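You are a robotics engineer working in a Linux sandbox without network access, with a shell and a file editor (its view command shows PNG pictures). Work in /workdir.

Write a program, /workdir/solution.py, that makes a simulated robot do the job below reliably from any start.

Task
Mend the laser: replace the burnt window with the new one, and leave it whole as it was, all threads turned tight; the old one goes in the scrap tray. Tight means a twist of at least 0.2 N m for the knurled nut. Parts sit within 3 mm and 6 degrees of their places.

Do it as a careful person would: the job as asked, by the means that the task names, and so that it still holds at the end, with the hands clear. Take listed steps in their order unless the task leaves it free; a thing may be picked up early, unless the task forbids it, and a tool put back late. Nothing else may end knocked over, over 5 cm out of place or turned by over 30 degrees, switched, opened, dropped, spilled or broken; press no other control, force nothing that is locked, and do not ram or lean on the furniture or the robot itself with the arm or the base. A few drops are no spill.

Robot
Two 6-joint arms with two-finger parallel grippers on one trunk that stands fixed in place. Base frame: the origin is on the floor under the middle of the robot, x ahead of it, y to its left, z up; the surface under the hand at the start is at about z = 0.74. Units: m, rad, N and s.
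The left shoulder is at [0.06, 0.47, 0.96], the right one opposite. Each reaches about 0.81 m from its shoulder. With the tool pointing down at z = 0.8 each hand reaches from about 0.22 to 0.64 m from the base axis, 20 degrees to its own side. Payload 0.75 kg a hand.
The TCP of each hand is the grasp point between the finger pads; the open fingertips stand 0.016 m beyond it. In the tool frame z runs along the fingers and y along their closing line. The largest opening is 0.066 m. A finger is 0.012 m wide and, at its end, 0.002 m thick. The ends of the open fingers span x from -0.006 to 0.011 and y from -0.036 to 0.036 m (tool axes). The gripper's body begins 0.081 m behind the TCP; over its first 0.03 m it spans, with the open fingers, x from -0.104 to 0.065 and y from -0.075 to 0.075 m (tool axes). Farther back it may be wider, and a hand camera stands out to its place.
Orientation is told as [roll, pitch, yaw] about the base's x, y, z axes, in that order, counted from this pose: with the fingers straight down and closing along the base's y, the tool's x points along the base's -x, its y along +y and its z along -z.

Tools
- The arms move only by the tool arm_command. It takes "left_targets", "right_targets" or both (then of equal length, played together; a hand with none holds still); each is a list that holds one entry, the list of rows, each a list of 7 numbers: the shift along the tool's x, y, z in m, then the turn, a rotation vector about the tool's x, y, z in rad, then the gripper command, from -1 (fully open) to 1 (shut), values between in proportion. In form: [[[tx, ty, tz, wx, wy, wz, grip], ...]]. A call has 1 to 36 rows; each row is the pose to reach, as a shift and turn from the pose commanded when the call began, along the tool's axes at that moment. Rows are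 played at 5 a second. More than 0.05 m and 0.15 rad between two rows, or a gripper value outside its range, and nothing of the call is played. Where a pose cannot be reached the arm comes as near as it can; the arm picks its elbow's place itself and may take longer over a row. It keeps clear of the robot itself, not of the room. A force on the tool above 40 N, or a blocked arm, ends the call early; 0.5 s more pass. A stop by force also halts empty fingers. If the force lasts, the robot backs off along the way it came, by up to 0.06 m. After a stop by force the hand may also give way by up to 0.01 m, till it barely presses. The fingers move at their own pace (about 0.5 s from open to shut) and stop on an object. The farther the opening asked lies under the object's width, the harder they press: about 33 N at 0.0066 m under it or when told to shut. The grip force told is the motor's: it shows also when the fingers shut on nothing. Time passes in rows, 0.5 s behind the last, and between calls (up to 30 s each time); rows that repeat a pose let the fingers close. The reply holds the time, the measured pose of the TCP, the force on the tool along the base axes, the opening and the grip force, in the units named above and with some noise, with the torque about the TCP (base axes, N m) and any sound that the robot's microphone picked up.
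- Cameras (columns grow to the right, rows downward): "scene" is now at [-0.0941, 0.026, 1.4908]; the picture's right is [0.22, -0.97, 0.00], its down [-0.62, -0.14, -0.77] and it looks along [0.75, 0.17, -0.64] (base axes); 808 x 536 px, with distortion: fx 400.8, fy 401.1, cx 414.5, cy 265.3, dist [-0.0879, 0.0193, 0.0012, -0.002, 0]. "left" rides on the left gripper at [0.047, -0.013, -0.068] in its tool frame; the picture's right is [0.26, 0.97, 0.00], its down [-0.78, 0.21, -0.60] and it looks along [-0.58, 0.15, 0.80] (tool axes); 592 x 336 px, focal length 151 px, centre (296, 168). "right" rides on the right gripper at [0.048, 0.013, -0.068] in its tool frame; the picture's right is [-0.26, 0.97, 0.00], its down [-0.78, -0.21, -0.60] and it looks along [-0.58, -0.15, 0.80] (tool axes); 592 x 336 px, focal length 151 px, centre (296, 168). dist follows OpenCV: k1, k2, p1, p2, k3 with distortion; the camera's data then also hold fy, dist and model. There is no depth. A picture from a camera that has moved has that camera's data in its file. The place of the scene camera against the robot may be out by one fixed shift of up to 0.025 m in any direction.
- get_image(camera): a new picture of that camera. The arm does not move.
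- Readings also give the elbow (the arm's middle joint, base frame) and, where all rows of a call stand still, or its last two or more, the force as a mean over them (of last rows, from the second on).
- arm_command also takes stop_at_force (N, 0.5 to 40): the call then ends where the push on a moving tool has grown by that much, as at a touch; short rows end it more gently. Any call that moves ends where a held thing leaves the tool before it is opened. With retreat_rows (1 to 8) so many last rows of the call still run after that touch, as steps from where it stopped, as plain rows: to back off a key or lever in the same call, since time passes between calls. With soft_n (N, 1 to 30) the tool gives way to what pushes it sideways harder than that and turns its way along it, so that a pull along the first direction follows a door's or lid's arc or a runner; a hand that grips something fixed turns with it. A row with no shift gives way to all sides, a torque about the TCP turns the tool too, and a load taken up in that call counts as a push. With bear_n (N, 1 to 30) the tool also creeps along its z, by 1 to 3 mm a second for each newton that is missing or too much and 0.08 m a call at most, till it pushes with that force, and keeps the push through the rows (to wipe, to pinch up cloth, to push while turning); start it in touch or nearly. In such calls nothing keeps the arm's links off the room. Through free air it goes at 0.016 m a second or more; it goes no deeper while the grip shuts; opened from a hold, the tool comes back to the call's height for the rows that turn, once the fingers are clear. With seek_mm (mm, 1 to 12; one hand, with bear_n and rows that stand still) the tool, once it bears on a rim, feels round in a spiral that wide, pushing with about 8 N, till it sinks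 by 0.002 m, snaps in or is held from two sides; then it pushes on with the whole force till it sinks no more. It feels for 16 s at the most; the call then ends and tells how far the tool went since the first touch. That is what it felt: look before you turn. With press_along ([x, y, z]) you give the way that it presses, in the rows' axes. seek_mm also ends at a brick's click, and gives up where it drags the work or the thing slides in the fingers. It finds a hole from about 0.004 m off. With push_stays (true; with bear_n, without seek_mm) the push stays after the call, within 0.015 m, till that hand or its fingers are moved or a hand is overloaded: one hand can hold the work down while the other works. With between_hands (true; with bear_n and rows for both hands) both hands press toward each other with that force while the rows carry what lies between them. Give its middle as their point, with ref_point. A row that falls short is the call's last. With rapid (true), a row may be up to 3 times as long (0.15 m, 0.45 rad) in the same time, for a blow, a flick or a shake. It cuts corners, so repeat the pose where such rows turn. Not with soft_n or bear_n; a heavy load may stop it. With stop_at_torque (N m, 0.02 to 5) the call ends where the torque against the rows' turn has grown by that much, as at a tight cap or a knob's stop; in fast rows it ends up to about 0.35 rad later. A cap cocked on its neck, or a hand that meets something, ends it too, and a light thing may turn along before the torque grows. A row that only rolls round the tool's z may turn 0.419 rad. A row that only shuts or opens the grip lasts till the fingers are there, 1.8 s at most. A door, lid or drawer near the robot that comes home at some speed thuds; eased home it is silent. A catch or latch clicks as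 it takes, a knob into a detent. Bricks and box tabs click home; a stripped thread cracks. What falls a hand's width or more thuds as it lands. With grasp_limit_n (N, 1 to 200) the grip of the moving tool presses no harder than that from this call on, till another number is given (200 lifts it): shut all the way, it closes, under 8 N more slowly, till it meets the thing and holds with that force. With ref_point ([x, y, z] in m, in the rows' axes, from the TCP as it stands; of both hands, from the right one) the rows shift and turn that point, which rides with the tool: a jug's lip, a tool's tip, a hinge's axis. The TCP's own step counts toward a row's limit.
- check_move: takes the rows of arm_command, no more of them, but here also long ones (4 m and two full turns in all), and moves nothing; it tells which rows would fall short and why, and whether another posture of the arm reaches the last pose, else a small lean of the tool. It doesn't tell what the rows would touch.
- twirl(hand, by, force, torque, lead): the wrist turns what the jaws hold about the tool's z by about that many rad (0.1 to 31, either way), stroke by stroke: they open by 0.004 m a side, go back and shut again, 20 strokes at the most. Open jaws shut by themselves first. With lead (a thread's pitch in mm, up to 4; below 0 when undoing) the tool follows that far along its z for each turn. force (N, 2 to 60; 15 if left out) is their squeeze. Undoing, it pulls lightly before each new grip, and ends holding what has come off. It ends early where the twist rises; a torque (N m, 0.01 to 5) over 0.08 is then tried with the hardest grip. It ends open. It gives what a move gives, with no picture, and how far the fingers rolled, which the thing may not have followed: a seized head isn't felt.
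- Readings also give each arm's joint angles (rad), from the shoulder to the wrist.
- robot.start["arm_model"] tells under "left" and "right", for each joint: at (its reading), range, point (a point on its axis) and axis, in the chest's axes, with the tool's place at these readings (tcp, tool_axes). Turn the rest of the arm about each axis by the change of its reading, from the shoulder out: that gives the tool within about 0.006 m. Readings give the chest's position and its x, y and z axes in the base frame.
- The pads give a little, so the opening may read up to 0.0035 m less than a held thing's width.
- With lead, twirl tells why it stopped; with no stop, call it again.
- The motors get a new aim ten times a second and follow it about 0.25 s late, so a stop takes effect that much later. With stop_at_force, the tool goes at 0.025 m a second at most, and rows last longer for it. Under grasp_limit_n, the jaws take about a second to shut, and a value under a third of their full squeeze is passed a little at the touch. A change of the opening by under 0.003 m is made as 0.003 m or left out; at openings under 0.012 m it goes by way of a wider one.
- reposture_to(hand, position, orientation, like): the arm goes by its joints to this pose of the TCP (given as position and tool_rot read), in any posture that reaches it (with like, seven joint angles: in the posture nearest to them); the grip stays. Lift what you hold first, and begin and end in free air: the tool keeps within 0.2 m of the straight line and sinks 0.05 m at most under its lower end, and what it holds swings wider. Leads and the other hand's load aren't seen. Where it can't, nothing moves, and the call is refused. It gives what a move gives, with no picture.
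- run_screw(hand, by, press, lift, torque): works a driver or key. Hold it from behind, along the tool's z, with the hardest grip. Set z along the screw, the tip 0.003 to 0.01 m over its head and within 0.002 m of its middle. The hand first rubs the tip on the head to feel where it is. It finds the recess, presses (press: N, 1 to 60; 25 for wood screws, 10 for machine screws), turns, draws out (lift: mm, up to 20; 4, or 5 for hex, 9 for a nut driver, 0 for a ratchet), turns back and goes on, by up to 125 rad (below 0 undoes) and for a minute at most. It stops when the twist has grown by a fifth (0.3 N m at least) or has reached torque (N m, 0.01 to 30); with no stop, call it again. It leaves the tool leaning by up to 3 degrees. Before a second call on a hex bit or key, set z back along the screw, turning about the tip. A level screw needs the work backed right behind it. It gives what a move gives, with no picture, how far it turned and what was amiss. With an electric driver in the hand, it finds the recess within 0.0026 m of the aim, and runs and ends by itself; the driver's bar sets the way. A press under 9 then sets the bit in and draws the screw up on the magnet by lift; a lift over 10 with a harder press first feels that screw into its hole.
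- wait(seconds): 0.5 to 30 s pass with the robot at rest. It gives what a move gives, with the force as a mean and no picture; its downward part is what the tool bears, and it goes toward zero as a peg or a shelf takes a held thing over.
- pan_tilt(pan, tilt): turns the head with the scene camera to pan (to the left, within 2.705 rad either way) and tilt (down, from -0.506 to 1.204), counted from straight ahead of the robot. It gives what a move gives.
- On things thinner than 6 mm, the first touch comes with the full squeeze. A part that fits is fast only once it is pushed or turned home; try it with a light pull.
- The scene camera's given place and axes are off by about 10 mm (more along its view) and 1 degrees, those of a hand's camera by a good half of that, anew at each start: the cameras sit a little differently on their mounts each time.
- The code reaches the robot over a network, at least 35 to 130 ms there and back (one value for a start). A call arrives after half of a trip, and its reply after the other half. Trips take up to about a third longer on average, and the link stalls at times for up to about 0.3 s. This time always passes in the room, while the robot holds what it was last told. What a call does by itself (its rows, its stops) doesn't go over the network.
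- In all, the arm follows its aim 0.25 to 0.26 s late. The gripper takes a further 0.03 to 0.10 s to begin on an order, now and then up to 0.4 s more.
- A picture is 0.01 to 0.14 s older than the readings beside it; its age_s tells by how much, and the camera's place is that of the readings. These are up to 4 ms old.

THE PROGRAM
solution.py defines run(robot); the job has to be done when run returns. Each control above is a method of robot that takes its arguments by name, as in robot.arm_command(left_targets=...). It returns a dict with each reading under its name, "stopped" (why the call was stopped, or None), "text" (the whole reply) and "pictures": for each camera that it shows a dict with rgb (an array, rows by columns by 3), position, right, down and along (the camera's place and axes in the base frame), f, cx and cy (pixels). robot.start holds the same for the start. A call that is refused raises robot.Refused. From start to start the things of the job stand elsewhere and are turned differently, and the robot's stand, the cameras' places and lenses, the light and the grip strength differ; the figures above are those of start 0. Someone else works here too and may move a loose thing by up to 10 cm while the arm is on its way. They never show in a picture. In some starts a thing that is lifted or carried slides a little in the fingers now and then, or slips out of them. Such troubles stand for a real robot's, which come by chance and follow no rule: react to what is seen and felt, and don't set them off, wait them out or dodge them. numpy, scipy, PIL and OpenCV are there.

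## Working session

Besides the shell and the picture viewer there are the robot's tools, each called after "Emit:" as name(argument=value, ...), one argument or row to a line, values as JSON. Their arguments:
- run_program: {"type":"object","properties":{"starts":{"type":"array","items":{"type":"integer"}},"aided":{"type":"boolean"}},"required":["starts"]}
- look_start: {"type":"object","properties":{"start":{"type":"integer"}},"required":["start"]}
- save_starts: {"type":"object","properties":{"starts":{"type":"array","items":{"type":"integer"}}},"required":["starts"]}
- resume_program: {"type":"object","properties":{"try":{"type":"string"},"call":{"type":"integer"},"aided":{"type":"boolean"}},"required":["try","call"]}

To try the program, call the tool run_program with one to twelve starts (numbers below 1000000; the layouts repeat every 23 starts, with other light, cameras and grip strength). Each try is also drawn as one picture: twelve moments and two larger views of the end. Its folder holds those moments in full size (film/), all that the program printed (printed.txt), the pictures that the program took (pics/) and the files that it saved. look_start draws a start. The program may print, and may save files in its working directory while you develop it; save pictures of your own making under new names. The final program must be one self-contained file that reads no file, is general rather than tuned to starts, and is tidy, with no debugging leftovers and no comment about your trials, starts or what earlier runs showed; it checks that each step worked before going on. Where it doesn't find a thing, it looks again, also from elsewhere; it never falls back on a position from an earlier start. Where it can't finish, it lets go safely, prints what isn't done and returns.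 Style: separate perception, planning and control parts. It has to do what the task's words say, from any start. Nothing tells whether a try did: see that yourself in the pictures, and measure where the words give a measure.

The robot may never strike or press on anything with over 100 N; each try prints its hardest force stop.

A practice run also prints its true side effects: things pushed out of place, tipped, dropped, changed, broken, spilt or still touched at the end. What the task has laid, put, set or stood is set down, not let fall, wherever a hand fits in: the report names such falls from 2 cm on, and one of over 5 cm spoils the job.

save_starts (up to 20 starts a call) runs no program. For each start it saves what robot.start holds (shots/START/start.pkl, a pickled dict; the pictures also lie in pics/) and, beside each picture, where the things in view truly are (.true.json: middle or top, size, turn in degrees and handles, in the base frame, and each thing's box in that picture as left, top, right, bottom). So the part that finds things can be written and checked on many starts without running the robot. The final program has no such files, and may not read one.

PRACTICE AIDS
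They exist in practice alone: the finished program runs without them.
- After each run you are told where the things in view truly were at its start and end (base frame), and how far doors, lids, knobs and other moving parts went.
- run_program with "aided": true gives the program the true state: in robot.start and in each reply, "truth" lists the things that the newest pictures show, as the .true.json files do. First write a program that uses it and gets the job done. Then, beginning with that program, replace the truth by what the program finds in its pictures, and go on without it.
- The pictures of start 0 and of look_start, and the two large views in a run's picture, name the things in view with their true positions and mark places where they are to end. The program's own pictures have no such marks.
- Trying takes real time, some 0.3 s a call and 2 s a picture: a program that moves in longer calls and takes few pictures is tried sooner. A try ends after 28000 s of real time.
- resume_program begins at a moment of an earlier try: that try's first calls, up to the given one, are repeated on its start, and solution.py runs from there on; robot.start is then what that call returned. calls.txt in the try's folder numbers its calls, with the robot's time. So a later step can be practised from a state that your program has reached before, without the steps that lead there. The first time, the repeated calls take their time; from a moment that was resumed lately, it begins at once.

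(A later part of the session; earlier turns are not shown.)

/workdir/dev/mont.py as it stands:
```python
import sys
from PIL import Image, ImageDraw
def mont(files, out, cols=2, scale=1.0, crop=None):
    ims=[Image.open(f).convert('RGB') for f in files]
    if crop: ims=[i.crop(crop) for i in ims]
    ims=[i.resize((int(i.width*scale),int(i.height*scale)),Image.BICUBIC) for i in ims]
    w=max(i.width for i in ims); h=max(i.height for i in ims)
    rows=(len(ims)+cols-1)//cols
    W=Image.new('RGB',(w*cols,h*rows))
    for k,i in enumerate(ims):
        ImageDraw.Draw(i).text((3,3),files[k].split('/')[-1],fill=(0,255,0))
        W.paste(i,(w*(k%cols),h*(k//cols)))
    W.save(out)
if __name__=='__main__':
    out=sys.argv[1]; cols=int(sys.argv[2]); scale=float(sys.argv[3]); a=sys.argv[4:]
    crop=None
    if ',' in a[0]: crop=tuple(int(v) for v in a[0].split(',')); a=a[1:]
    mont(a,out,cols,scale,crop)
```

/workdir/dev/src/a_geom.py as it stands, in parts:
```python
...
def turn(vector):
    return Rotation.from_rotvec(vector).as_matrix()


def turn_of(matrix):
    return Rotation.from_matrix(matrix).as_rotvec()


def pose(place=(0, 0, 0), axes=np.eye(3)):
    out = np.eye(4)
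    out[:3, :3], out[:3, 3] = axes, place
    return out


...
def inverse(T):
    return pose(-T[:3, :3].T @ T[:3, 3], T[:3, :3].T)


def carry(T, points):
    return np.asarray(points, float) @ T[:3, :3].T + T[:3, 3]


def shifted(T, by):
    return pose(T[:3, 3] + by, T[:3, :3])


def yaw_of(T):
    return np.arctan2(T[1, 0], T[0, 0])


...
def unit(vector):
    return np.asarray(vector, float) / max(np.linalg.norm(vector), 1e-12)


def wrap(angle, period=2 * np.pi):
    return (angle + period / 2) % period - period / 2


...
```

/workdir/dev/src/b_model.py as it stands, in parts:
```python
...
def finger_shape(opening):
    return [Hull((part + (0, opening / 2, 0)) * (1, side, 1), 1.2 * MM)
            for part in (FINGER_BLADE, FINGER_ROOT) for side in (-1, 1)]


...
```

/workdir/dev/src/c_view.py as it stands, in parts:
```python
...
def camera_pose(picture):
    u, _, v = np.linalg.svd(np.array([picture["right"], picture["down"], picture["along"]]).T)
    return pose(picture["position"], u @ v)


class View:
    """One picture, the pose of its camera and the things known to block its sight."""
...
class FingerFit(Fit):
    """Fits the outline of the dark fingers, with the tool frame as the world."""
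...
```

```bash
cd /workdir; cat > dev/src/f_arm.py <<'E'
# ======================================================================
# Control: one arm
# ======================================================================

SHOULDER = np.array([0.06, 0.47, 0.96])
HAND_LENGTH = 0.1997
REACH = 0.603
FULL_OPENING = 66 * MM


def hand_pose(place, yaw, lean=(0, 0, 0)):
    return pose(place, turn(lean) @ turn(UP * yaw) @ TOOL_DOWN)


def heading(T):
    """Splits a tool's orientation into its yaw and its lean."""
    axis = np.cross(UP, -T[:3, 2])
    lean = unit(axis) * np.arctan2(np.linalg.norm(axis), -T[2, 2])
    return yaw_of(turn(-lean) @ T[:3, :3] @ TOOL_DOWN), lean


def wrist_of(T):
    return T[:3, 3] - HAND_LENGTH * T[:3, 2]


class Arm:
    """Moves a hand to true poses.

    The motors' readings differ from the truth by twist and offset, which
    sightings keep up to date; the command differs from the readings by what
    the soft joints give.
    """

    def __init__(self, robot, side):
        self.robot, self.side = robot, side
        self.sign = 1 if side == "left" else -1
        self.shoulder = SHOULDER * (1, self.sign, 1)
        self.twist, self.offset = np.eye(3), np.zeros(3)
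        self.mount, self.grip = None, -1.0
        self._note(robot.start)
        self.command = self.reading

    def _note(self, reply):
        def value(name):
            return np.array(reply[f"{self.side}_{name}"])
        self.reading = pose(value("position"), Rotation.from_euler("xyz", value("tool_rot")).as_matrix() @ TOOL_DOWN)
        self.opening, self.joints = float(value("width")), value("joint angles")
        self.force, self.torque = value("wrist_force"), value("wrist_torque")
        self.reply = reply
        return reply

    @property
    def tool(self):
        return pose(self.reading[:3, 3] + self.offset, self.twist @ self.reading[:3, :3])

    def believe(self, tool):
        """Takes tool as the true pose at the present readings."""
        self.twist = tool[:3, :3] @ self.reading[:3, :3].T
        self.offset = tool[:3, 3] - self.reading[:3, 3]

    def as_read(self, T):
        return pose(T[:3, 3] - self.offset, self.twist.T @ T[:3, :3])

    def stretch(self, T):
        """How far from the shoulder the wrist has to be for a true pose."""
        return np.linalg.norm(wrist_of(self.as_read(T)) - self.shoulder)

    def roll(self, place, yaw):
        """The wrist's roll joint with the hand at that place and yaw."""
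        away = (place - self.shoulder) * (1, -self.sign, 1)
        return wrap(np.arctan2(away[1], away[0]) + self.sign * yaw)

    def _within_reach(self, T):
        """Leans a commanded pose about its TCP until the wrist can be there."""
        for _ in range(6):
            away = wrist_of(T) - self.shoulder
            excess = np.linalg.norm(away) - REACH
            if excess < 1e-5:
                break
            axis = np.cross(T[:3, 2], unit(away))
            T = pose(T[:3, 3], turn(axis * excess / HAND_LENGTH / max(axis @ axis, 0.2)) @ T[:3, :3])
        return T

    def play(self, poses, **options):
        """Commands a short run of poses; tells whether it ran to its end."""
        poses = [self._within_reach(T) for T in poses]
        steps = [inverse(self.command) @ T for T in poses]
        rows = [[float(v) for v in (*T[:3, 3], *turn_of(T[:3, :3]), self.grip)] for T in steps]
        give = self.command[:3, 3] - self.reading[:3, 3]
        reply = self._note(self.robot.arm_command(**{f"{self.side}_targets": [rows]}, **options))
        whole = not reply["stopped"]
        self.command = poses[-1] if whole and "bear_n" not in options else shifted(self.reading, give)
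        return whole

    def _path(self, goal, pace):
        """Poses from the command to the goal, by the way that the roll joint allows."""
        start = self.command
        (yaw0, lean0), (yaw1, lean1) = heading(start), heading(goal)
        swing = wrap(yaw1 - yaw0)
        if abs(swing) > 0.5:
            needed = self.sign * (self.roll(wrist_of(goal), yaw1) - self.roll(wrist_of(start), yaw0))
            swing += 2 * np.pi * np.round((needed - swing) / (2 * np.pi))
        length = np.linalg.norm(goal[:3, 3] - start[:3, 3])
        count = int(max(length / pace, (abs(swing) + np.linalg.norm(lean1 - lean0)) / 0.13)) + 1
        shares = np.arange(1, count + 1) / count
        return [hand_pose(start[:3, 3] + s * (goal[:3, 3] - start[:3, 3]), yaw0 + s * swing, lean0 + s * (lean1 - lean0))
                for s in shares]

    def glide(self, goal, pace=0.03, **options):
        """Goes straight to a true pose, leaving it to the soft joints how nearly."""
        poses = self._path(self.as_read(goal), pace)
        return all(self.play(poses[i:i + 22], **options) for i in range(0, len(poses), 22))

    def nudge(self, shift, spin=(0, 0, 0), pace=0.01, **options):
        """Shifts and turns the command, along the base's axes."""
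        goal = pose(self.command[:3, 3] + shift, turn(spin) @ self.command[:3, :3])
        return self.play(self._path(goal, pace), **options)

    def miss(self, goal):
        tool = self.tool
        return goal[:3, 3] - tool[:3, 3], turn_of(goal[:3, :3] @ tool[:3, :3].T)

    def settle(self, goal, near=0.6 * MM, level=0.6 * DEG, rounds=8):
        """Adds what is missing to the command until the readings show the goal."""
        for _ in range(rounds):
            shift, spin = self.miss(goal)
            if np.linalg.norm(shift * (1, 1, 0.6)) < near and np.linalg.norm(spin) < level:
                return True
            self.nudge(shift, spin)
        return False

    def open_to(self, opening, **options):
        self.grip = float(np.clip(1 - 2 * opening / FULL_OPENING, -1, 1))
        self.play([self.command] * 2, **options)

    def twirl(self, **options):
        give = self.command[:3, 3] - self.reading[:3, 3]
        reply = self._note(self.robot.twirl(hand=self.side, **options))
        self.command = shifted(self.reading, give)
        return reply

    def picture(self):
        return self.robot.get_image(camera=self.side)["pictures"][self.side]


E
cat > dev/dbg.py <<'E'
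import pickle, time
np.set_printoptions(precision=1, suppress=True, linewidth=220)
LOGF = open('log.txt', 'w')
def log(*a):
    print(*a, file=LOGF); LOGF.flush()
PICS = []
class Spy:
    def __init__(s, robot):
        s._r = robot; s.start = robot.start; s.Refused = robot.Refused; s.n = 0; s.last = robot.start; s.truth = robot.start.get('truth')
    def __getattr__(s, name):
        f = getattr(s._r, name)
        def call(**k):
            s.n += 1
            try: r = f(**k)
            except Exception as e:
                log(f'#{s.n} {name} REFUSED', e); raise
            if r.get('truth'): s.truth = r['truth']
            if name == 'get_image':
                log(f'#{s.n} image', k['camera'])
                PICS.append(dict(n=s.n, cam=k['camera'], pic={a: b for a, b in r['pictures'][k['camera']].items() if a != 'rgb'}, read={a: b for a, b in s.last.items() if a not in ('pictures', 'text', 'truth')}, truth=r.get('truth')))
                pickle.dump(PICS, open('pics.pkl', 'wb'))
                return r
            if 'left_position' not in r:
                log(f'#{s.n} {name}', r['text'][:300]); return r
            s.last = r
            side = k.get('hand') or ('right' if 'right_targets' in k else 'left')
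            o = {a: b for a, b in k.items() if not a.endswith('targets') and a != 'hand'}
            rows = k.get(side + '_targets')
            mv = '' if not rows else f'{len(rows[0])}r {np.array(rows[0][-1][:3])*1000} g{rows[0][-1][6]:.2f}'
            extra = [l for l in r['text'].split('\n') if l and not l.startswith(('time_s', 'left_', 'right_', 'chest', 'head'))]
            g = lambda n: np.array(r[f'{side}_{n}'])
            log(f"#{s.n} t{r['time_s']:.0f} {name[:3]} {side[0]} {mv} {o or ''} p{g('position')*1000} r{np.degrees(g('tool_rot'))} F{g('wrist_force')} T{(g('wrist_torque')*100).round()} w{g('width')*1000:.1f} gf{g('gripper_force')}", r['stopped'] or '', extra or '')
            return r
        return call
E
cat > dev/mk.sh <<'E'
#!/bin/bash
# usage: mk.sh [extra files...]  -> solution.py
cd /workdir; cat dev/src/*.py "$@" > solution.py; python3 -m py_compile solution.py
E
chmod +x dev/mk.sh
cat > dev/x0.py <<'E'
def calibrate(arm):
    arm.glide(hand_pose((0.30, arm.sign*0.30, 1.0), 0))
    arm.glide(hand_pose((0.32, arm.sign*0.25, 0.86), 0, (0, 0.25, 0)))
    pic = arm.picture()
    v = View(pic, inverse(arm.reading) @ camera_pose(pic))
    f = FingerFit(v, arm.opening, [.006]*3+[.004, .004, .01])
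    arm.mount = inverse(f.motion) @ v.camera
    log('mount', f.score, arm.mount[:3, 3]*1000)
    arm.glide(hand_pose((0.32, arm.sign*0.25, 0.96), 0))
def sight(arm, things, doubt=(.05, .008), tries=8):
    T = arm.tool
    f = Fit(View(arm.picture(), T @ arm.mount, [(finger_shape(arm.opening), T)]), things, pose(T[:3, 3]), [doubt[0]]*3+[doubt[1]]*3, tries=tries)
    arm.believe(inverse(f.motion) @ T)
    log('  sight', round(f.score, 2), f.count, 'twist', turn_of(arm.twist)/DEG, 'offset', arm.offset*1000)
def laser_of(robot):
    c = [t['centre'] for t in robot.start['truth'] if t['name'] == 'copper nozzle'][0]
    return pose((c[0], c[1], TABLE_Z))
def stack(O, n=3, nuts=(-1, 1)):
    return [(BODY, O), (WINDOW, shifted(O, UP*.08)), (BLOCK, shifted(O, UP*.093)), (NOZZLE, shifted(O, UP*.1078))][:n+1]+[(NUT, shifted(O, (0, y*STUD_Y, .115))) for y in nuts]
def go(arm, goal, **k):
    arm.glide(goal, pace=0.015); ok = arm.settle(goal, **k); m = arm.miss(goal); log('  go', ok, m[0]*1000, m[1]/DEG, 'give', (arm.command-arm.reading)[:3, 3]*1000)
E
cat > dev/x1.py <<'E'
def run(robot):
    robot = Spy(robot)
    L, R = Arm(robot, 'left'), Arm(robot, 'right')
    O = laser_of(robot); h = np.pi/2
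    R.glide(hand_pose((0.30, -0.30, 1.0), 0))
    calibrate(L); calibrate(R)
    robot.pan_tilt(pan=0.0, tilt=0.82)
    R.glide(hand_pose(carry(O, (-0.09, -0.13, 0.17)), 0.9+np.pi*0, (0, 0, 0)))
    R.glide(hand_pose(carry(O, (-0.06, -0.10, 0.17)), h+0.9, (0, 0, 0)))
    sight(R, stack(O))
    nut = carry(O, (0, STUD_Y, 0.128+0.002+0.016))
    L.glide(hand_pose(nut+(-0.01, 0.02, 0.05), -h))
    sight(L, stack(O))
    go(L, hand_pose(nut+UP*0.025, -h))
    sight(L, stack(O), (.015, .003), 3)
    L.open_to(0.04)
    go(L, hand_pose(nut, -h))
    sight(L, stack(O), (.015, .003), 3)
    go(L, hand_pose(nut, -h))
    R.picture()
    for k in range(4):
        r = L.twirl(by=-12, force=25, torque=1.0, lead=-1.0)
        log(r['text'])
        L.picture(); R.picture()
        if L.opening < 0.028: break
    L.nudge(UP*0.04)
    L.picture(); R.picture(); robot.get_image(camera='scene')
E
dev/mk.sh dev/dbg.py dev/x0.py dev/x1.py
```

```text
(no output)
```

Emit:
run_program(
  starts=[0],
  aided=true,
)

```text
start 0: the program ran to its end; ended at 123 s after 56 calls; force stops 0; side effects: none; picture: runs/008_start0/film.png
truly, at the start (base frame, m): new window middle [0.55, -0.143, 0.746], turned 44.0 degrees; air jet block middle [0.443, 0.01, 0.84], turned -90.0 degrees; copper nozzle middle [0.443, 0.01, 0.865], turned -90.0 degrees; knurled nut middle [0.443, 0.058, 0.868], turned -90.0 degrees; knurled nut middle [0.443, -0.038, 0.868], turned -90.0 degrees; burnt window middle [0.443, 0.01, 0.826], turned -90.0 degrees; scrap tray top [0.448, 0.28, 0.744], turned -90.0 degrees; clean pad middle [0.428, -0.24, 0.742], turned -90.0 degrees; scrap tray middle [0.448, 0.28, 0.755], turned -90.0 degrees
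truly, at the end (base frame, m): new window middle [0.55, -0.143, 0.746], turned 44.0 degrees; air jet block middle [0.443, 0.01, 0.84], turned -90.0 degrees; copper nozzle middle [0.443, 0.01, 0.865], turned -90.0 degrees; knurled nut middle [0.443, 0.058, 0.868], turned 101.0 degrees; knurled nut middle [0.443, -0.038, 0.868], turned -90.0 degrees; burnt window middle [0.443, 0.01, 0.826], turned -90.0 degrees; scrap tray top [0.448, 0.28, 0.744], turned -90.0 degrees; clean pad middle [0.428, -0.24, 0.742], turned -90.0 degrees; scrap tray middle [0.448, 0.28, 0.755], turned -90.0 degrees; leaflet middle [0.751, 0.091, 0.873], turned -86.0 degrees
```

```bash
cd /workdir; cut -c1-420 runs/008_start0/log.txt | grep -v '^left_\|^right_\|^chest\|^head\|^time_s' | tail -n +12; ls runs/008_start0/pics/*.png
```

```text
#10 t13 pan l  {'pan': 0.0, 'tilt': 0.82} p[317.7 249.8 953.1] r[0.6 1.3 0.1] F[ 4.1 -3.5 -4.1] T[ 2.  2. -1.] w66.1 gf0.1  
#11 t15 arm r 7r [-33. 130.  50.] g-1.00  p[ 353.  -121.7  913.3] r[-0.1 -0.6 51. ] F[ -9.1 -10.2  -2.4] T[ 20. -24.   0.] w66.1 gf0.0  ["right joints allow a turn about the tool's z of: [2.967, -2.967]"]
#12 t19 arm r 13r [-42.1  -4.9   0. ] g-1.00  p[381.1 -89.8 914.5] r[ -0.4   0.  141.6] F[-11.6 -12.1  -1.5] T[ 27. -25.  -1.] w66.1 gf0.0  ["right joints allow a turn about the tool's z of: [4.538, -1.396]"]
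#13 image right
  sight 0.69 496 twist [ 1.1 -2.1 -1.4] offset [-2.1  5.7 -0.2]
#14 t22 arm l 13r [-113. -172.   24.] g-1.00  p[432.7  80.6 939.5] r[ -0.1  -0.3 -89.5] F[-13.8  15.   -3.4] T[-13. -17.   2.] w66.1 gf0.2  ["left joints allow a turn about the tool's z of: [2.269, -3.665]"]
#15 image left
  sight 0.89 775 twist [ 0.7 -0.1 -0.9] offset [ 2.1 -0.  -0.8]
#16 t24 arm l 3r [-20.    7.9  24.2] g-1.00  p[442.7  60.  918.3] r[  0.   -1.1 -89.3] F[-16.2  16.1  -1.8] T[-24. -21.  -4.] w66.1 gf0.1  ["left joints allow a turn about the tool's z of: [2.269, -3.665]"]
#17 t25 arm l 1r [-1.9 -1.8  6.5] g-1.00  p[442.2  58.3 916.1] r[  0.2  -1.  -88.4] F[-8.8 12.3  3.9] T[-52.  29.  -4.] w66.1 gf0.1  ["left joints allow a turn about the tool's z of: [2.269, -3.665]"]
#18 t26 arm l 1r [-0.2 -1.3  4.3] g-1.00  p[443.1  57.2 914.6] r[  0.3  -1.1 -88.5] F[2.8 1.6 9.1] T[-49.  19.   8.] w66.1 gf0.0  ["left joints allow a turn about the tool's z of: [2.269, -3.665]"]
#19 t27 arm l 1r [ 0.8 -2.1  2.8] g-1.00  p[443.1  57.  914.3] r[  0.4  -1.1 -88.6] F[5.4 0.  9.7] T[-67.  22.  21.] w66.1 gf0.1  ["left joints allow a turn about the tool's z of: [2.269, -3.665]"]
#20 t28 arm l 1r [ 1.  -2.1  2.5] g-1.00  p[441.7  57.9 912.6] r[  0.   -0.8 -88.6] F[ 5.5 -0.1 11. ] T[-90.  25.  30.] w66.1 gf0.0  ["left joints allow a turn about the tool's z of: [2.269, -3.665]"]
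#21 t28 arm l 1r [ 0.1 -0.8  0.8] g-1.00  p[441.8  58.2 912.3] r[  0.   -0.7 -88.8] F[ 7.1 -1.2 10.8] T[-113.   33.   35.] w66.1 gf0.0  ["left joints allow a turn about the tool's z of: [2.269, -3.665]"]
#22 t29 arm l 1r [-0.2 -0.9  0.5] g-1.00  p[440.7  59.4 910.4] r[ -0.4  -0.4 -88.8] F[-4.7 11.4  6.4] T[-135.   16.   44.] w66.1 gf0.0  ["left joints allow a turn about the tool's z of: [2.269, -3.665]"]
#23 t30 arm l 1r [-1.3  0.2 -1.4] g-1.00  p[441.2  59.6 910.3] r[ -0.2  -0.4 -89.1] F[ 8.5 -3.4 11.2] T[-97.  55.  30.] w66.1 gf0.1  ["left joints allow a turn about the tool's z of: [2.269, -3.665]"]
#24 t31 arm l 1r [-1.6 -0.3 -1.5] g-1.00  p[442.   58.4 909.4] r[  0.   -0.6 -89.4] F[11.6 -4.9 12.4] T[-125.   59.   30.] w66.1 gf0.1  ["left joints allow a turn about the tool's z of: [2.269, -3.665]"]
  go False [-1.1 -0.4  2.4] [-0.1  0.1  0.3] give [-10.2  -3.8 -12. ]
#25 image left
  sight 0.86 594 twist [ 0.7 -0.2 -0.7] offset [ 1.1  0.7 -1.1]
#26 t32 arm l 2r [0. 0. 0.] g-0.21  p[440.2  58.5 909.2] r[ -0.2  -0.4 -89.5] F[-1.7  8.6  5.4] T[-92.  18.  23.] w39.9 gf0.0  ["left joints allow a turn about the tool's z of: [2.269, -3.665]"]
#27 t33 arm l 1r [ 2.9 10.2 10.2] g-0.21  p[444.3  53.3 904.4] r[  0.6  -2.3 -89.7] F[ 4.9 -3.5 13.6] T[-101.   25.  -13.] w39.9 gf0.0  ["left joints allow a turn about the tool's z of: [2.269, -3.665]"]
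#28 t34 arm l 2r [ 4.3 -2.3 17.3] g-0.21  p[443.8  53.  896.9] r[  0.5  -2.7 -89.2] F[10.4 -9.5 19.4] T[-160.   42.  -19.] w39.9 gf0.0  ["left joints allow a turn about the tool's z of: [2.269, -3.665]"]
#29 t35 arm l 2r [ 4.2 -1.6  9.9] g-0.21  p[441.8  54.8 895.4] r[  0.4  -1.9 -88.9] F[-1.7  3.9 19.4] T[-222.   30.   -6.] w39.9 gf0.2  ["left joints allow a turn about the tool's z of: [2.269, -3.665]"]
#30 t36 arm l 1r [2.1 0.4 8.4] g-0.21  p[441.6  56.  894.6] r[  0.1  -1.2 -89. ] F[-14.4  14.9  18.3] T[-236.   19.    2.] w39.9 gf0.1  ["left joints allow a turn about the tool's z of: [2.269, -3.665]"]
#31 t37 arm l 1r [0.8 0.6 7.6] g-0.21  p[441.6  55.7 892.1] r[ -0.1  -1.1 -89.2] F[-15.   13.9  22.1] T[-223.   50.    2.] w39.9 gf0.1  ["left joints allow a turn about the tool's z of: [2.269, -3.665]"]
#32 t38 arm l 1r [1.2 0.6 5.1] g-0.21  p[442.4  55.5 890.3] r[  0.   -1.  -89.4] F[-10.8  11.2  24.7] T[-240.   51.    2.] w39.9 gf0.1  ["left joints allow a turn about the tool's z of: [2.269, -3.665]"]
#33 t39 arm l 1r [ 1.6 -0.3  3.4] g-0.21  p[443.1  54.8 887.4] r[  0.3  -1.2 -89.5] F[ 5.2 -8.  29.8] T[-239.   53.   -2.] w39.9 gf0.1  ["left joints allow a turn about the tool's z of: [2.269, -3.665]"]
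#34 t40 arm l 1r [ 2.5 -1.1  0.6] g-0.21  p[441.6  56.1 884.7] r[  0.   -0.8 -89.4] F[ 0.9 -2.7 28.4] T[-286.   31.   -1.] w39.9 gf0.0  ["left joints allow a turn about the tool's z of: [2.269, -3.665]"]
#35 t40 arm l 1r [ 1.5  0.2 -2.3] g-0.21  p[440.9  56.5 884.5] r[ -0.3  -0.6 -89.3] F[ 2.2 -4.3 25.8] T[-250.   21.    6.] w39.9 gf0.0  ["left joints allow a turn about the tool's z of: [2.269, -3.665]"]
  go False [1.  0.8 2.6] [-0.1 -0.1  0. ] give [ -3.7  20.3 -46.4]
#36 image left
  sight 0.84 532 twist [ 0.8 -0.1 -0.8] offset [ 0.8  1.1 -0.6]
#37 t42 arm l 4r [-15.2   2.  -50.4] g-0.21  p[440.7  56.6 885.7] r[ -0.6  -0.9 -89.4] F[-7.4  8.5  0.7] T[-58. -11.  -8.] w39.9 gf0.1  ["left joints allow a turn about the tool's z of: [2.269, -3.665]"]
#38 t43 arm l 1r [ 0.3  1.5 -1. ] g-0.21  p[442.7  56.3 887.9] r[  0.   -0.9 -89.6] F[-11.6  12.7  -1. ] T[-74. -16. -16.] w39.9 gf0.1  ["left joints allow a turn about the tool's z of: [2.269, -3.665]"]
#39 t44 arm l 1r [ 0.6 -0.5  1.2] g-0.21  p[443.2  56.  888.3] r[  0.1  -0.9 -89.5] F[ 7.1 -5.4  6.5] T[-61.  29. -17.] w39.9 gf0.1  ["left joints allow a turn about the tool's z of: [2.269, -3.665]"]
#40 t45 arm l 1r [ 0.9 -1.   1.6] g-0.21  p[443.1  54.8 888.1] r[  0.1  -1.4 -89.2] F[ 13.7 -14.2  10. ] T[-72.  18. -16.] w39.9 gf0.1  ["left joints allow a turn about the tool's z of: [2.269, -3.665]"]
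#41 t46 arm l 1r [ 2.1 -0.9  1.4] g-0.21  p[441.6  55.7 888.7] r[ -0.2  -1.1 -88.9] F[ 0.5 -0.5  6.2] T[-110.  -13.   -5.] w39.9 gf0.1  ["left joints allow a turn about the tool's z of: [2.269, -3.665]"]
#42 t46 arm l 1r [1.2 0.6 2.1] g-0.21  p[441.6  55.8 888.8] r[ -0.2  -1.1 -88.9] F[ 10.9 -12.5  10.5] T[-91.  28.  -4.] w39.9 gf0.1  ["left joints allow a turn about the tool's z of: [2.269, -3.665]"]
#43 t47 arm l 1r [1.1 0.6 2.2] g-0.21  p[442.   56.5 889.4] r[  0.   -0.9 -89.1] F[ 6.  -7.6 10.1] T[-81.  28.   1.] w39.9 gf0.0  ["left joints allow a turn about the tool's z of: [2.269, -3.665]"]
#44 t48 arm l 1r [0.3 0.2 2.8] g-0.21  p[443.2  56.  889. ] r[  0.2  -1.2 -89.3] F[-1.1  0.2  9.5] T[-127.   -1.    5.] w39.9 gf0.1  ["left joints allow a turn about the tool's z of: [2.269, -3.665]"]
#45 t49 arm l 1r [ 0.9 -1.   2.4] g-0.21  p[442.2  56.  888.9] r[  0.2  -1.3 -89.2] F[ 3.5 -4.8 13.2] T[-141.   10.    8.] w39.9 gf0.1  ["left joints allow a turn about the tool's z of: [2.269, -3.665]"]
  go False [-0.   0.9 -2.3] [ 0.5  0.4 -0. ] give [ -0.9   8.3 -15. ]
#46 image right
#47 t117 twi l  {'by': -12, 'force': 25, 'torque': 1.0, 'lead': -1.0} p[443.3  56.5 921.9] r[  0.2  -1.5 127.9] F[-10.6  11.6  -5.7] T[-14. -24.  -3.] w66.1 gf0.1 the force on the tool changed by as much as was asked; the commanded pose is now the measured one ['stopped: the force on the tool changed by as much as was asked; the commanded pose is now the measured one', 'fingers rolled: -3.351', 'strokes: 4']
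stopped: the force on the tool changed by as much as was asked; the commanded pose is now the measured one
fingers rolled: -3.351
strokes: 4
#48 image left
#49 image right
#50 t121 twi l  {'by': -12, 'force': 25, 'torque': 1.0, 'lead': -1.0} p[443.8  56.3 926.9] r[  0.2  -1.3 128.1] F[-3.5  3.7  0.7] T[-2.  2.  1.] w0.0 gf16.5 the jaws are shut, and hold nothing ['fingers rolled: 0.0', 'strokes: 0', 'stopped: the jaws are shut, and hold nothing']
fingers rolled: 0.0
strokes: 0
stopped: the jaws are shut, and hold nothing
#51 image left
#52 image right
#53 t123 arm l 5r [ -0.9   0.1 -40. ] g-0.21  p[444.2  55.9 971.8] r[  0.1  -0.5 128.1] F[-10.5  10.6  -2.5] T[-19. -14.   0.] w39.9 gf0.1  ["left joints allow a turn about the tool's z of: [6.109, 0.0]"]
#54 image left
#55 image right
#56 image scene
runs/008_start0/pics/000_left.png
runs/008_start0/pics/000_right.png
runs/008_start0/pics/000_scene.png
runs/008_start0/pics/005_left.png
runs/008_start0/pics/009_right.png
runs/008_start0/pics/016_right.png
runs/008_start0/pics/018_left.png
runs/008_start0/pics/030_left.png
runs/008_start0/pics/043_left.png
runs/008_start0/pics/054_right.png
runs/008_start0/pics/057_left.png
runs/008_start0/pics/058_right.png
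runs/008_start0/pics/060_left.png
runs/008_start0/pics/061_right.png
runs/008_start0/pics/063_left.png
runs/008_start0/pics/065_right.png
runs/008_start0/pics/066_scene.png
```

```bash
cd /workdir; P=runs/008_start0/pics; python3 dev/mont.py pics/a.png 2 1.3 $P/043_left.png $P/054_right.png $P/057_left.png $P/058_right.png; ls runs/008_start0/film
```

```text
00_0s.png
01_6s.png
02_12s.png
03_19s.png
04_24s.png
05_30s.png
06_40s.png
07_46s.png
08_117s.png
09_123s.png
10_123s.png
11_123s.png
```

View /workdir/runs/008_start0/film.png

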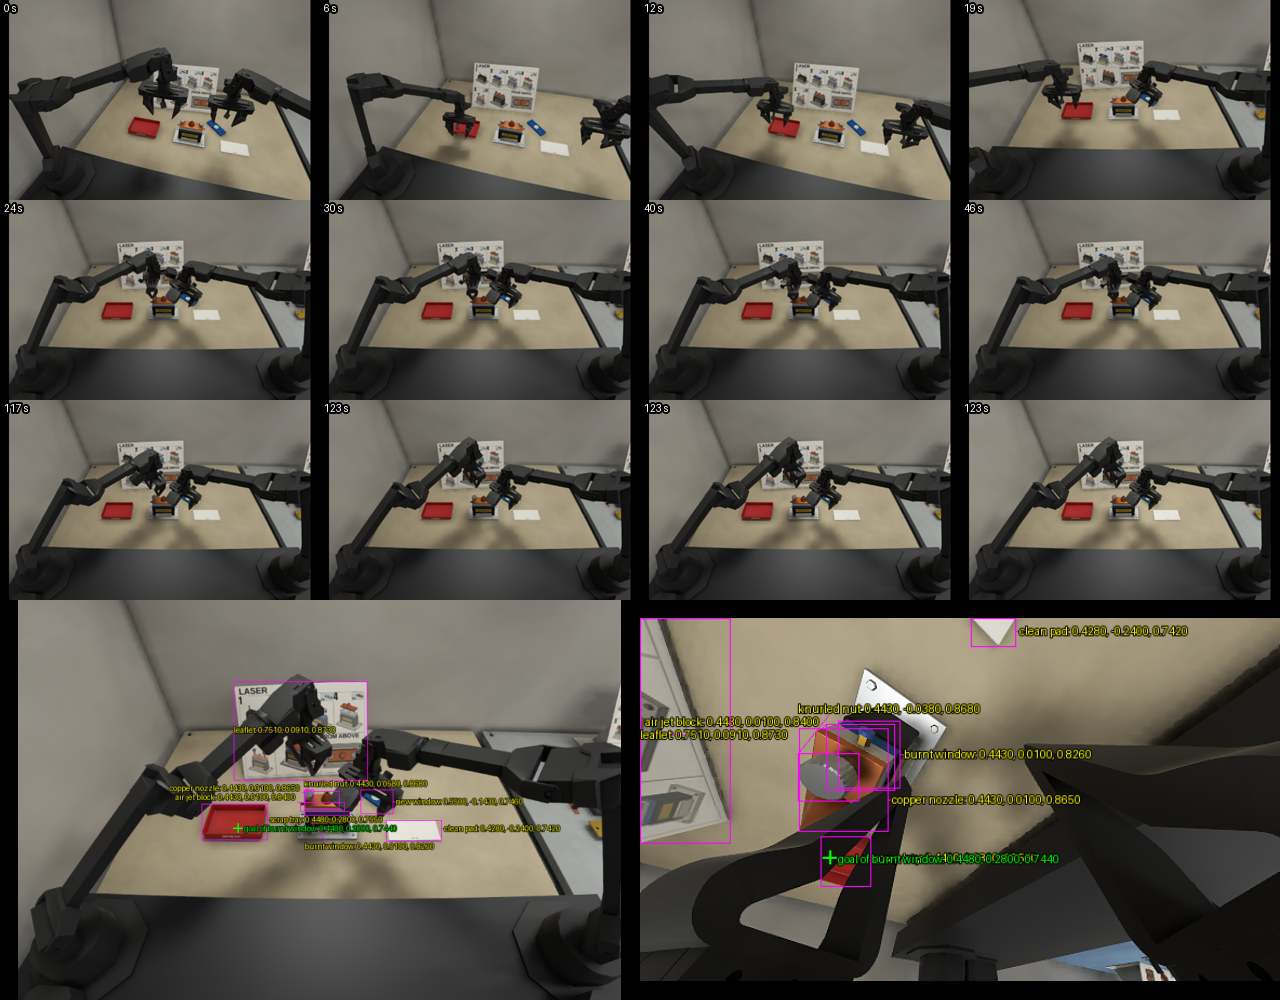

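```bash
cd /workdir; sed -i "s/not l.startswith(('time_s', 'left_', 'right_', 'chest', 'head'))/not l.startswith(('time_s', 'left_', 'right_', 'chest', 'head', 'left joints', 'right joints', 'stopped'))/" dev/dbg.py
cat > dev/x1.py <<'E'
def run(robot):
    robot = Spy(robot)
    L, R = Arm(robot, 'left'), Arm(robot, 'right')
    O = laser_of(robot); h = np.pi/2
    R.glide(hand_pose((0.30, -0.36, 1.0), 0))
    calibrate(L)
    robot.pan_tilt(pan=0.0, tilt=0.82)
    nut = carry(O, (0, STUD_Y, 0.128+0.001+0.016))
    L.glide(hand_pose(nut+(-0.01, 0.02, 0.05), -h))
    sight(L, stack(O))
    go(L, hand_pose(nut+UP*0.025, -h))
    sight(L, stack(O), (.015, .003), 3)
    L.open_to(0.04)
    go(L, hand_pose(nut, -h))
    sight(L, stack(O), (.015, .003), 3)
    for k in range(4):
        r = L.twirl(by=-12, force=25, torque=1.0, lead=-1.0)
        L.picture()
        if L.opening < 0.028: break
    L.nudge(UP*0.04)
    L.picture(); robot.get_image(camera='scene')
E
dev/mk.sh dev/dbg.py dev/x0.py dev/x1.py
```

```text
(no output)
```

Emit:
run_program(
  starts=[0],
  aided=true,
)

```text
start 0: the program ran to its end; ended at 64 s after 30 calls; force stops 0; side effects: none; picture: runs/009_start0/film.png
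truly, at the start (base frame, m): new window middle [0.55, -0.143, 0.746], turned 44.0 degrees; air jet block middle [0.443, 0.01, 0.84], turned -90.0 degrees; copper nozzle middle [0.443, 0.01, 0.865], turned -90.0 degrees; knurled nut middle [0.443, 0.058, 0.868], turned -90.0 degrees; knurled nut middle [0.443, -0.038, 0.868], turned -90.0 degrees; burnt window middle [0.443, 0.01, 0.826], turned -90.0 degrees; scrap tray top [0.448, 0.28, 0.744], turned -90.0 degrees; clean pad middle [0.428, -0.24, 0.742], turned -90.0 degrees; scrap tray middle [0.448, 0.28, 0.755], turned -90.0 degrees
truly, at the end (base frame, m): new window middle [0.55, -0.143, 0.746], turned 44.0 degrees; air jet block middle [0.443, 0.01, 0.84], turned -90.0 degrees; copper nozzle middle [0.443, 0.01, 0.865], turned -90.0 degrees; knurled nut middle [0.443, 0.058, 0.868], turned 101.0 degrees; knurled nut middle [0.443, -0.038, 0.868], turned -90.0 degrees; burnt window middle [0.443, 0.01, 0.826], turned -90.0 degrees; scrap tray top [0.448, 0.28, 0.744], turned -90.0 degrees; scrap tray middle [0.448, 0.28, 0.755], turned -90.0 degrees; clean pad middle [0.428, -0.24, 0.742], turned -90.0 degrees; leaflet middle [0.751, 0.091, 0.873], turned -86.0 degrees
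```

```bash
cd /workdir; cut -c1-420 runs/009_start0/log.txt | tail -n +8; ls runs/009_start0/pics/*.png | tr '\n' ' '
```

```text
#7 t12 arm l 13r [-113. -172.   25.] g-1.00  p[432.2  80.4 938.4] r[ -0.2  -0.3 -89.5] F[-14.4  15.   -4.5] T[-11. -17.  -1.] w66.1 gf0.0  
#8 image left
  sight 0.88 799 twist [ 0.6 -0.1 -0.8] offset [ 1.7  0.7 -1. ]
#9 t14 arm l 3r [-20.7   8.3  24. ] g-1.00  p[441.3  59.  914.7] r[ -0.2  -0.8 -89.2] F[-16.2  17.8  -4.4] T[-10. -20.  -7.] w66.1 gf0.0  
#10 t15 arm l 1r [-1.7  0.   3.7] g-1.00  p[440.4  57.1 911.4] r[ -0.3  -0.7 -89.2] F[-11.5  12.9  -0.1] T[24. 16. -5.] w66.1 gf0.1  
#11 t16 arm l 1r [0.2 0.9 0.4] g-1.00  p[440.9  55.6 910.2] r[  0.   -0.6 -89.3] F[-17.   18.9  -3. ] T[-22. -11.  -3.] w66.1 gf0.0  
#12 t16 arm l 1r [ 1.7  0.5 -0.8] g-1.00  p[440.9  55.5 910.1] r[  0.1  -0.6 -89.3] F[ 4.2 -4.9  4. ] T[ 5. 13. -1.] w66.1 gf0.1  
#13 t17 arm l 1r [ 1.8  0.5 -0.9] g-1.00  p[441.2  57.  910.3] r[ -0.1  -0.4 -89.1] F[-7.   7.3 -0.8] T[-22. -16.  -3.] w66.1 gf0.0  
  go True [0.1 0.3 0.7] [-0.2  0.1 -0.1] give [ 2.   2.4 -1.5]
#14 image left
  sight 0.85 600 twist [ 0.8 -0.1 -0.6] offset [ 1.3  1.3 -1. ]
#15 t19 arm l 2r [0. 0. 0.] g-0.21  p[441.8  58.2 909.4] r[ -0.4  -0.5 -88.9] F[-6.3  6.  -1.1] T[ -7. -17.   3.] w39.9 gf0.1  
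#16 t20 arm l 2r [-2.5 -1.5 22.8] g-0.21  p[441.2  55.7 890.6] r[  0.   -1.  -89.2] F[ 2.9 -4.6  4.8] T[21.  7.  2.] w39.9 gf0.0  
#17 t21 arm l 1r [1.1 0.5 4.6] g-0.21  p[441.2  55.6 887.8] r[ -0.1  -1.1 -89.5] F[-0.5  1.5  3.1] T[ 9. 21.  2.] w39.9 gf0.0  
#18 t22 arm l 1r [1.1 0.5 1.8] g-0.21  p[442.   56.4 884.8] r[  0.   -0.7 -89.5] F[-10.2  10.6   0.1] T[-23. -13.  -3.] w39.9 gf0.0  
#19 t23 arm l 1r [ 0.3 -0.3 -1.2] g-0.21  p[441.3  57.2 884.7] r[ -0.2  -0.5 -89.5] F[-15.6  15.9  -0.6] T[-24.  -7.   0.] w39.9 gf0.1  
#20 t23 arm l 1r [-0.5  0.3 -1.3] g-0.21  p[442.1  57.6 884.5] r[ -0.3  -0.6 -89.4] F[-4.3  4.   1.4] T[21.  4. -5.] w39.9 gf0.1  
#21 t24 arm l 1r [-0.9 -0.5 -1.5] g-0.21  p[442.1  57.6 884.5] r[ -0.3  -0.6 -89.3] F[-9.8 11.8 -1.2] T[-16. -26.  -4.] w39.9 gf0.1  
#22 t25 arm l 1r [-0.9 -0.5 -1.5] g-0.21  p[441.7  56.9 884.4] r[ -0.2  -0.7 -89.4] F[ 3.3 -1.9  3.4] T[10. 22. -4.] w39.9 gf0.0  
#23 t26 arm l 1r [-0.2 -0.  -1.6] g-0.21  p[441.4  56.7 884.6] r[ -0.3  -0.6 -89.4] F[-6.9  8.7 -1.4] T[-22. -16.  -6.] w39.9 gf0.0  
#24 t27 arm l 1r [ 0.   0.3 -1.4] g-0.21  p[441.7  56.7 881.2] r[ -0.1  -0.8 -89.4] F[ 11.2 -10.4   1.8] T[12. 21. -2.] w39.9 gf0.1  
  go False [-0.   0.   4.8] [ 0. -0.  0.] give [0.2 0.2 7.1]
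#25 image left
  sight 0.84 522 twist [ 0.8 -0.1 -0.6] offset [ 0.9  0.9 -1. ]
#26 t62 twi l  {'by': -12, 'force': 25, 'torque': 1.0, 'lead': -1.0} p[442.   56.9 882.6] r[  0.9   0.5 128.7] F[ 13.5 -16.5   6.2] T[42.  8. -3.] w24.7 gf22.3 the arm has no room for the strokes ['fingers rolled: -3.368', 'strokes: 5']
#27 image left
#28 t64 arm l 5r [  0.4   0.6 -40. ] g-0.21  p[442.1  59.6 915.6] r[  1.1  -0.5 128.9] F[-7.   7.5 -4.9] T[ -9. -20.   1.] w39.5 gf0.1  
#29 image left
#30 image scene
runs/009_start0/pics/000_left.png runs/009_start0/pics/000_right.png runs/009_start0/pics/000_scene.png runs/009_start0/pics/005_left.png runs/009_start0/pics/010_left.png runs/009_start0/pics/016_left.png runs/009_start0/pics/029_left.png runs/009_start0/pics/032_left.png runs/009_start0/pics/034_left.png runs/009_start0/pics/035_scene.png 
```

```bash
cd /workdir; tail -12 runs/009_start0/calls.txt; ls runs/009_start0/film; P=runs/009_start0/pics; python3 dev/mont.py pics/a.png 2 1.3 $P/029_left.png $P/032_left.png $P/034_left.png $P/016_left.png
```

```text
19 22.6 s arm_command
20 23.4 s arm_command
21 24.3 s arm_command
22 25.1 s arm_command
23 25.9 s arm_command
24 26.8 s arm_command
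25 26.9 s get_image
26 61.8 s twirl
27 61.9 s get_image
28 63.6 s arm_command
29 63.7 s get_image
30 63.8 s get_image
00_0s.png
01_6s.png
02_6s.png
03_12s.png
04_17s.png
05_17s.png
06_23s.png
07_23s.png
08_62s.png
09_64s.png
10_64s.png
11_64s.png
```

View /workdir/pics/a.png

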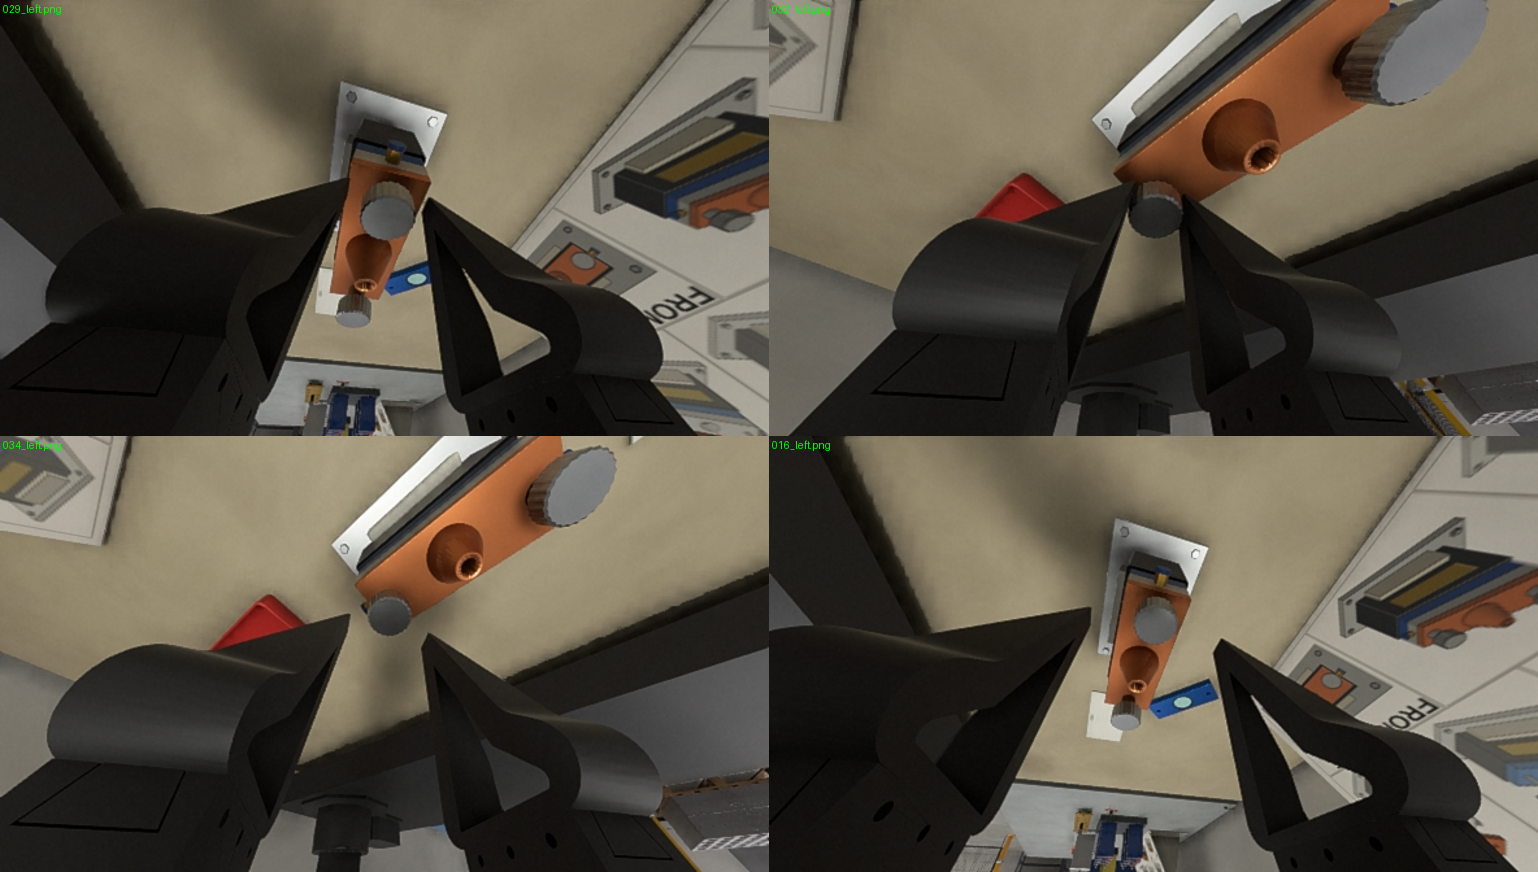

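```bash
cd /workdir; cat > dev/x1.py <<'E'
def run(robot):
    robot = Spy(robot)
    L = Arm(robot, 'left')
    L.twirl(by=-1.0, force=33, torque=0.6, lead=-1.0)
    L.twirl(by=-6, force=20, lead=-1.0)
    L.twirl(by=-12, force=20, lead=-1.0)
    L.picture()
    L.twirl(by=-20, force=20, lead=-1.0)
    L.picture()
E
dev/mk.sh dev/dbg.py dev/x0.py dev/x1.py
```

```text
(no output)
```

Emit:
resume_program(
  try="runs/009_start0",
  call=24,
  aided=true,
)

```text
start 0: the program ran to its end; ended at 144 s after 6 calls; force stops 0; side effects: head nut0 is still touched; picture: runs/010_start0/film.png
truly, at the start (base frame, m): new window middle [0.55, -0.143, 0.746], turned 44.0 degrees; air jet block middle [0.443, 0.01, 0.84], turned -90.0 degrees; copper nozzle middle [0.443, 0.01, 0.865], turned -90.0 degrees; knurled nut middle [0.443, 0.058, 0.868], turned -90.0 degrees; knurled nut middle [0.443, -0.038, 0.868], turned -90.0 degrees; burnt window middle [0.443, 0.01, 0.826], turned -90.0 degrees; scrap tray top [0.448, 0.28, 0.744], turned -90.0 degrees; clean pad middle [0.428, -0.24, 0.742], turned -90.0 degrees; scrap tray middle [0.448, 0.28, 0.755], turned -90.0 degrees
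truly, at the end (base frame, m): new window middle [0.55, -0.143, 0.746], turned 44.0 degrees; air jet block middle [0.443, 0.01, 0.84], turned -90.0 degrees; copper nozzle middle [0.443, 0.01, 0.865], turned -90.0 degrees; knurled nut middle [0.443, 0.058, 0.868], turned 111.0 degrees; knurled nut middle [0.443, -0.038, 0.868], turned -90.0 degrees; burnt window middle [0.443, 0.01, 0.826], turned -90.0 degrees; scrap tray top [0.448, 0.28, 0.744], turned -90.0 degrees; scrap tray middle [0.448, 0.28, 0.755], turned -90.0 degrees; leaflet middle [0.751, 0.091, 0.873], turned -86.0 degrees; clean pad middle [0.428, -0.24, 0.742], turned -90.0 degrees
```

```bash
cd /workdir; ls runs | tail -2; cut -c1-420 runs/010*/log.txt
```

```text
009_start0
010_start0
#1 t33 twi l  {'by': -1.0, 'force': 33, 'torque': 0.6, 'lead': -1.0} p[440.8  57.4 881.7] r[ -0.6   0.  -32.1] F[-8.7 10.6 -3.3] T[-23. -13.  -3.] w38.8 gf0.0  ['fingers rolled: -0.995', 'strokes: 1']
#2 t96 twi l  {'by': -6, 'force': 20, 'lead': -1.0} p[442.9  55.8 873.7] r[  1.3   0.6 128.6] F[-12.6  12.1  -2.2] T[-18. -16.   1.] w66.1 gf0.1  ['fingers rolled: -2.478', 'strokes: 4']
#3 t120 twi l  {'by': -12, 'force': 20, 'lead': -1.0} p[441.6  57.6 873.6] r[  2.3   0.2 129.2] F[-5.5  4.   0. ] T[  7. -38.  -5.] w23.2 gf19.0 the arm has no room for the strokes ['fingers rolled: -0.052', 'strokes: 3']
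#4 image left
#5 t143 twi l  {'by': -20, 'force': 20, 'lead': -1.0} p[441.1  58.4 872.2] r[  3.1   0.4 129.6] F[ 1.6 -3.7  0.7] T[11.  1. -8.] w22.4 gf19.0 the arm has no room for the strokes ['fingers rolled: -0.052', 'strokes: 3']
#6 image left
```

```bash
cd /workdir; cat >> dev/x0.py <<'E'
def roll(arm, by, rise=0.0, step=0.4, **o):
    n = int(abs(by)/step)+1
    poses = [shifted(arm.command @ pose((0, 0, 0), turn(UP*by*k/n)), UP*rise*k/n) for k in range(1, n+1)]
    return arm.play(poses, **o)
def tru(robot, name):
    return [(t['centre'], t['yaw'], t['tilt']) for t in robot.truth if t['name'] == name and 'centre' in t]
E
cat > dev/x1.py <<'E'
def run(robot):
    robot = Spy(robot)
    L = Arm(robot, 'left')
    L.command = shifted(L.reading, (.0002,.0002,.0071))
    L.grip = -0.21
    roll(L, 1.5)
    for k in range(14):
        L.open_to(0)
        roll(L, -0.6, step=0.1)
        roll(L, -2.54)
        z = L.reading[2, 3]
        L.nudge(UP*0.010)
        L.picture(); log(k, tru(robot, 'knurled nut'))
        if L.reading[2, 3] > z+0.004: break
        L.nudge(-UP*0.010)
        L.open_to(0.036)
        roll(L, 3.14)
    L.nudge(UP*0.03)
    L.picture(); log(k, tru(robot, 'knurled nut'))
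E
dev/mk.sh dev/dbg.py dev/x0.py dev/x1.py
```

```text
(no output)
```

Emit:
resume_program(
  try="runs/009_start0",
  call=24,
  aided=true,
)

```text
start 0: the program ran to its end; ended at 169 s after 104 calls; force stops 0; side effects: head nut0 is still touched; picture: runs/011_start0/film.png
truly, at the start (base frame, m): new window middle [0.55, -0.143, 0.746], turned 44.0 degrees; air jet block middle [0.443, 0.01, 0.84], turned -90.0 degrees; copper nozzle middle [0.443, 0.01, 0.865], turned -90.0 degrees; knurled nut middle [0.443, 0.058, 0.868], turned -90.0 degrees; knurled nut middle [0.443, -0.038, 0.868], turned -90.0 degrees; burnt window middle [0.443, 0.01, 0.826], turned -90.0 degrees; scrap tray top [0.448, 0.28, 0.744], turned -90.0 degrees; clean pad middle [0.428, -0.24, 0.742], turned -90.0 degrees; scrap tray middle [0.448, 0.28, 0.755], turned -90.0 degrees
truly, at the end (base frame, m): new window middle [0.55, -0.143, 0.746], turned 44.0 degrees; air jet block middle [0.443, 0.01, 0.84], turned -90.0 degrees; copper nozzle middle [0.443, 0.01, 0.865], turned -90.0 degrees; knurled nut middle [0.441, 0.059, 0.906], turned 75.0 degrees; knurled nut middle [0.443, -0.038, 0.868], turned -90.0 degrees; burnt window middle [0.443, 0.01, 0.826], turned -90.0 degrees; scrap tray top [0.448, 0.28, 0.744], turned -90.0 degrees; scrap tray middle [0.448, 0.28, 0.755], turned -90.0 degrees; clean pad middle [0.428, -0.24, 0.742], turned -90.0 degrees; leaflet middle [0.751, 0.091, 0.873], turned -86.0 degrees
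```

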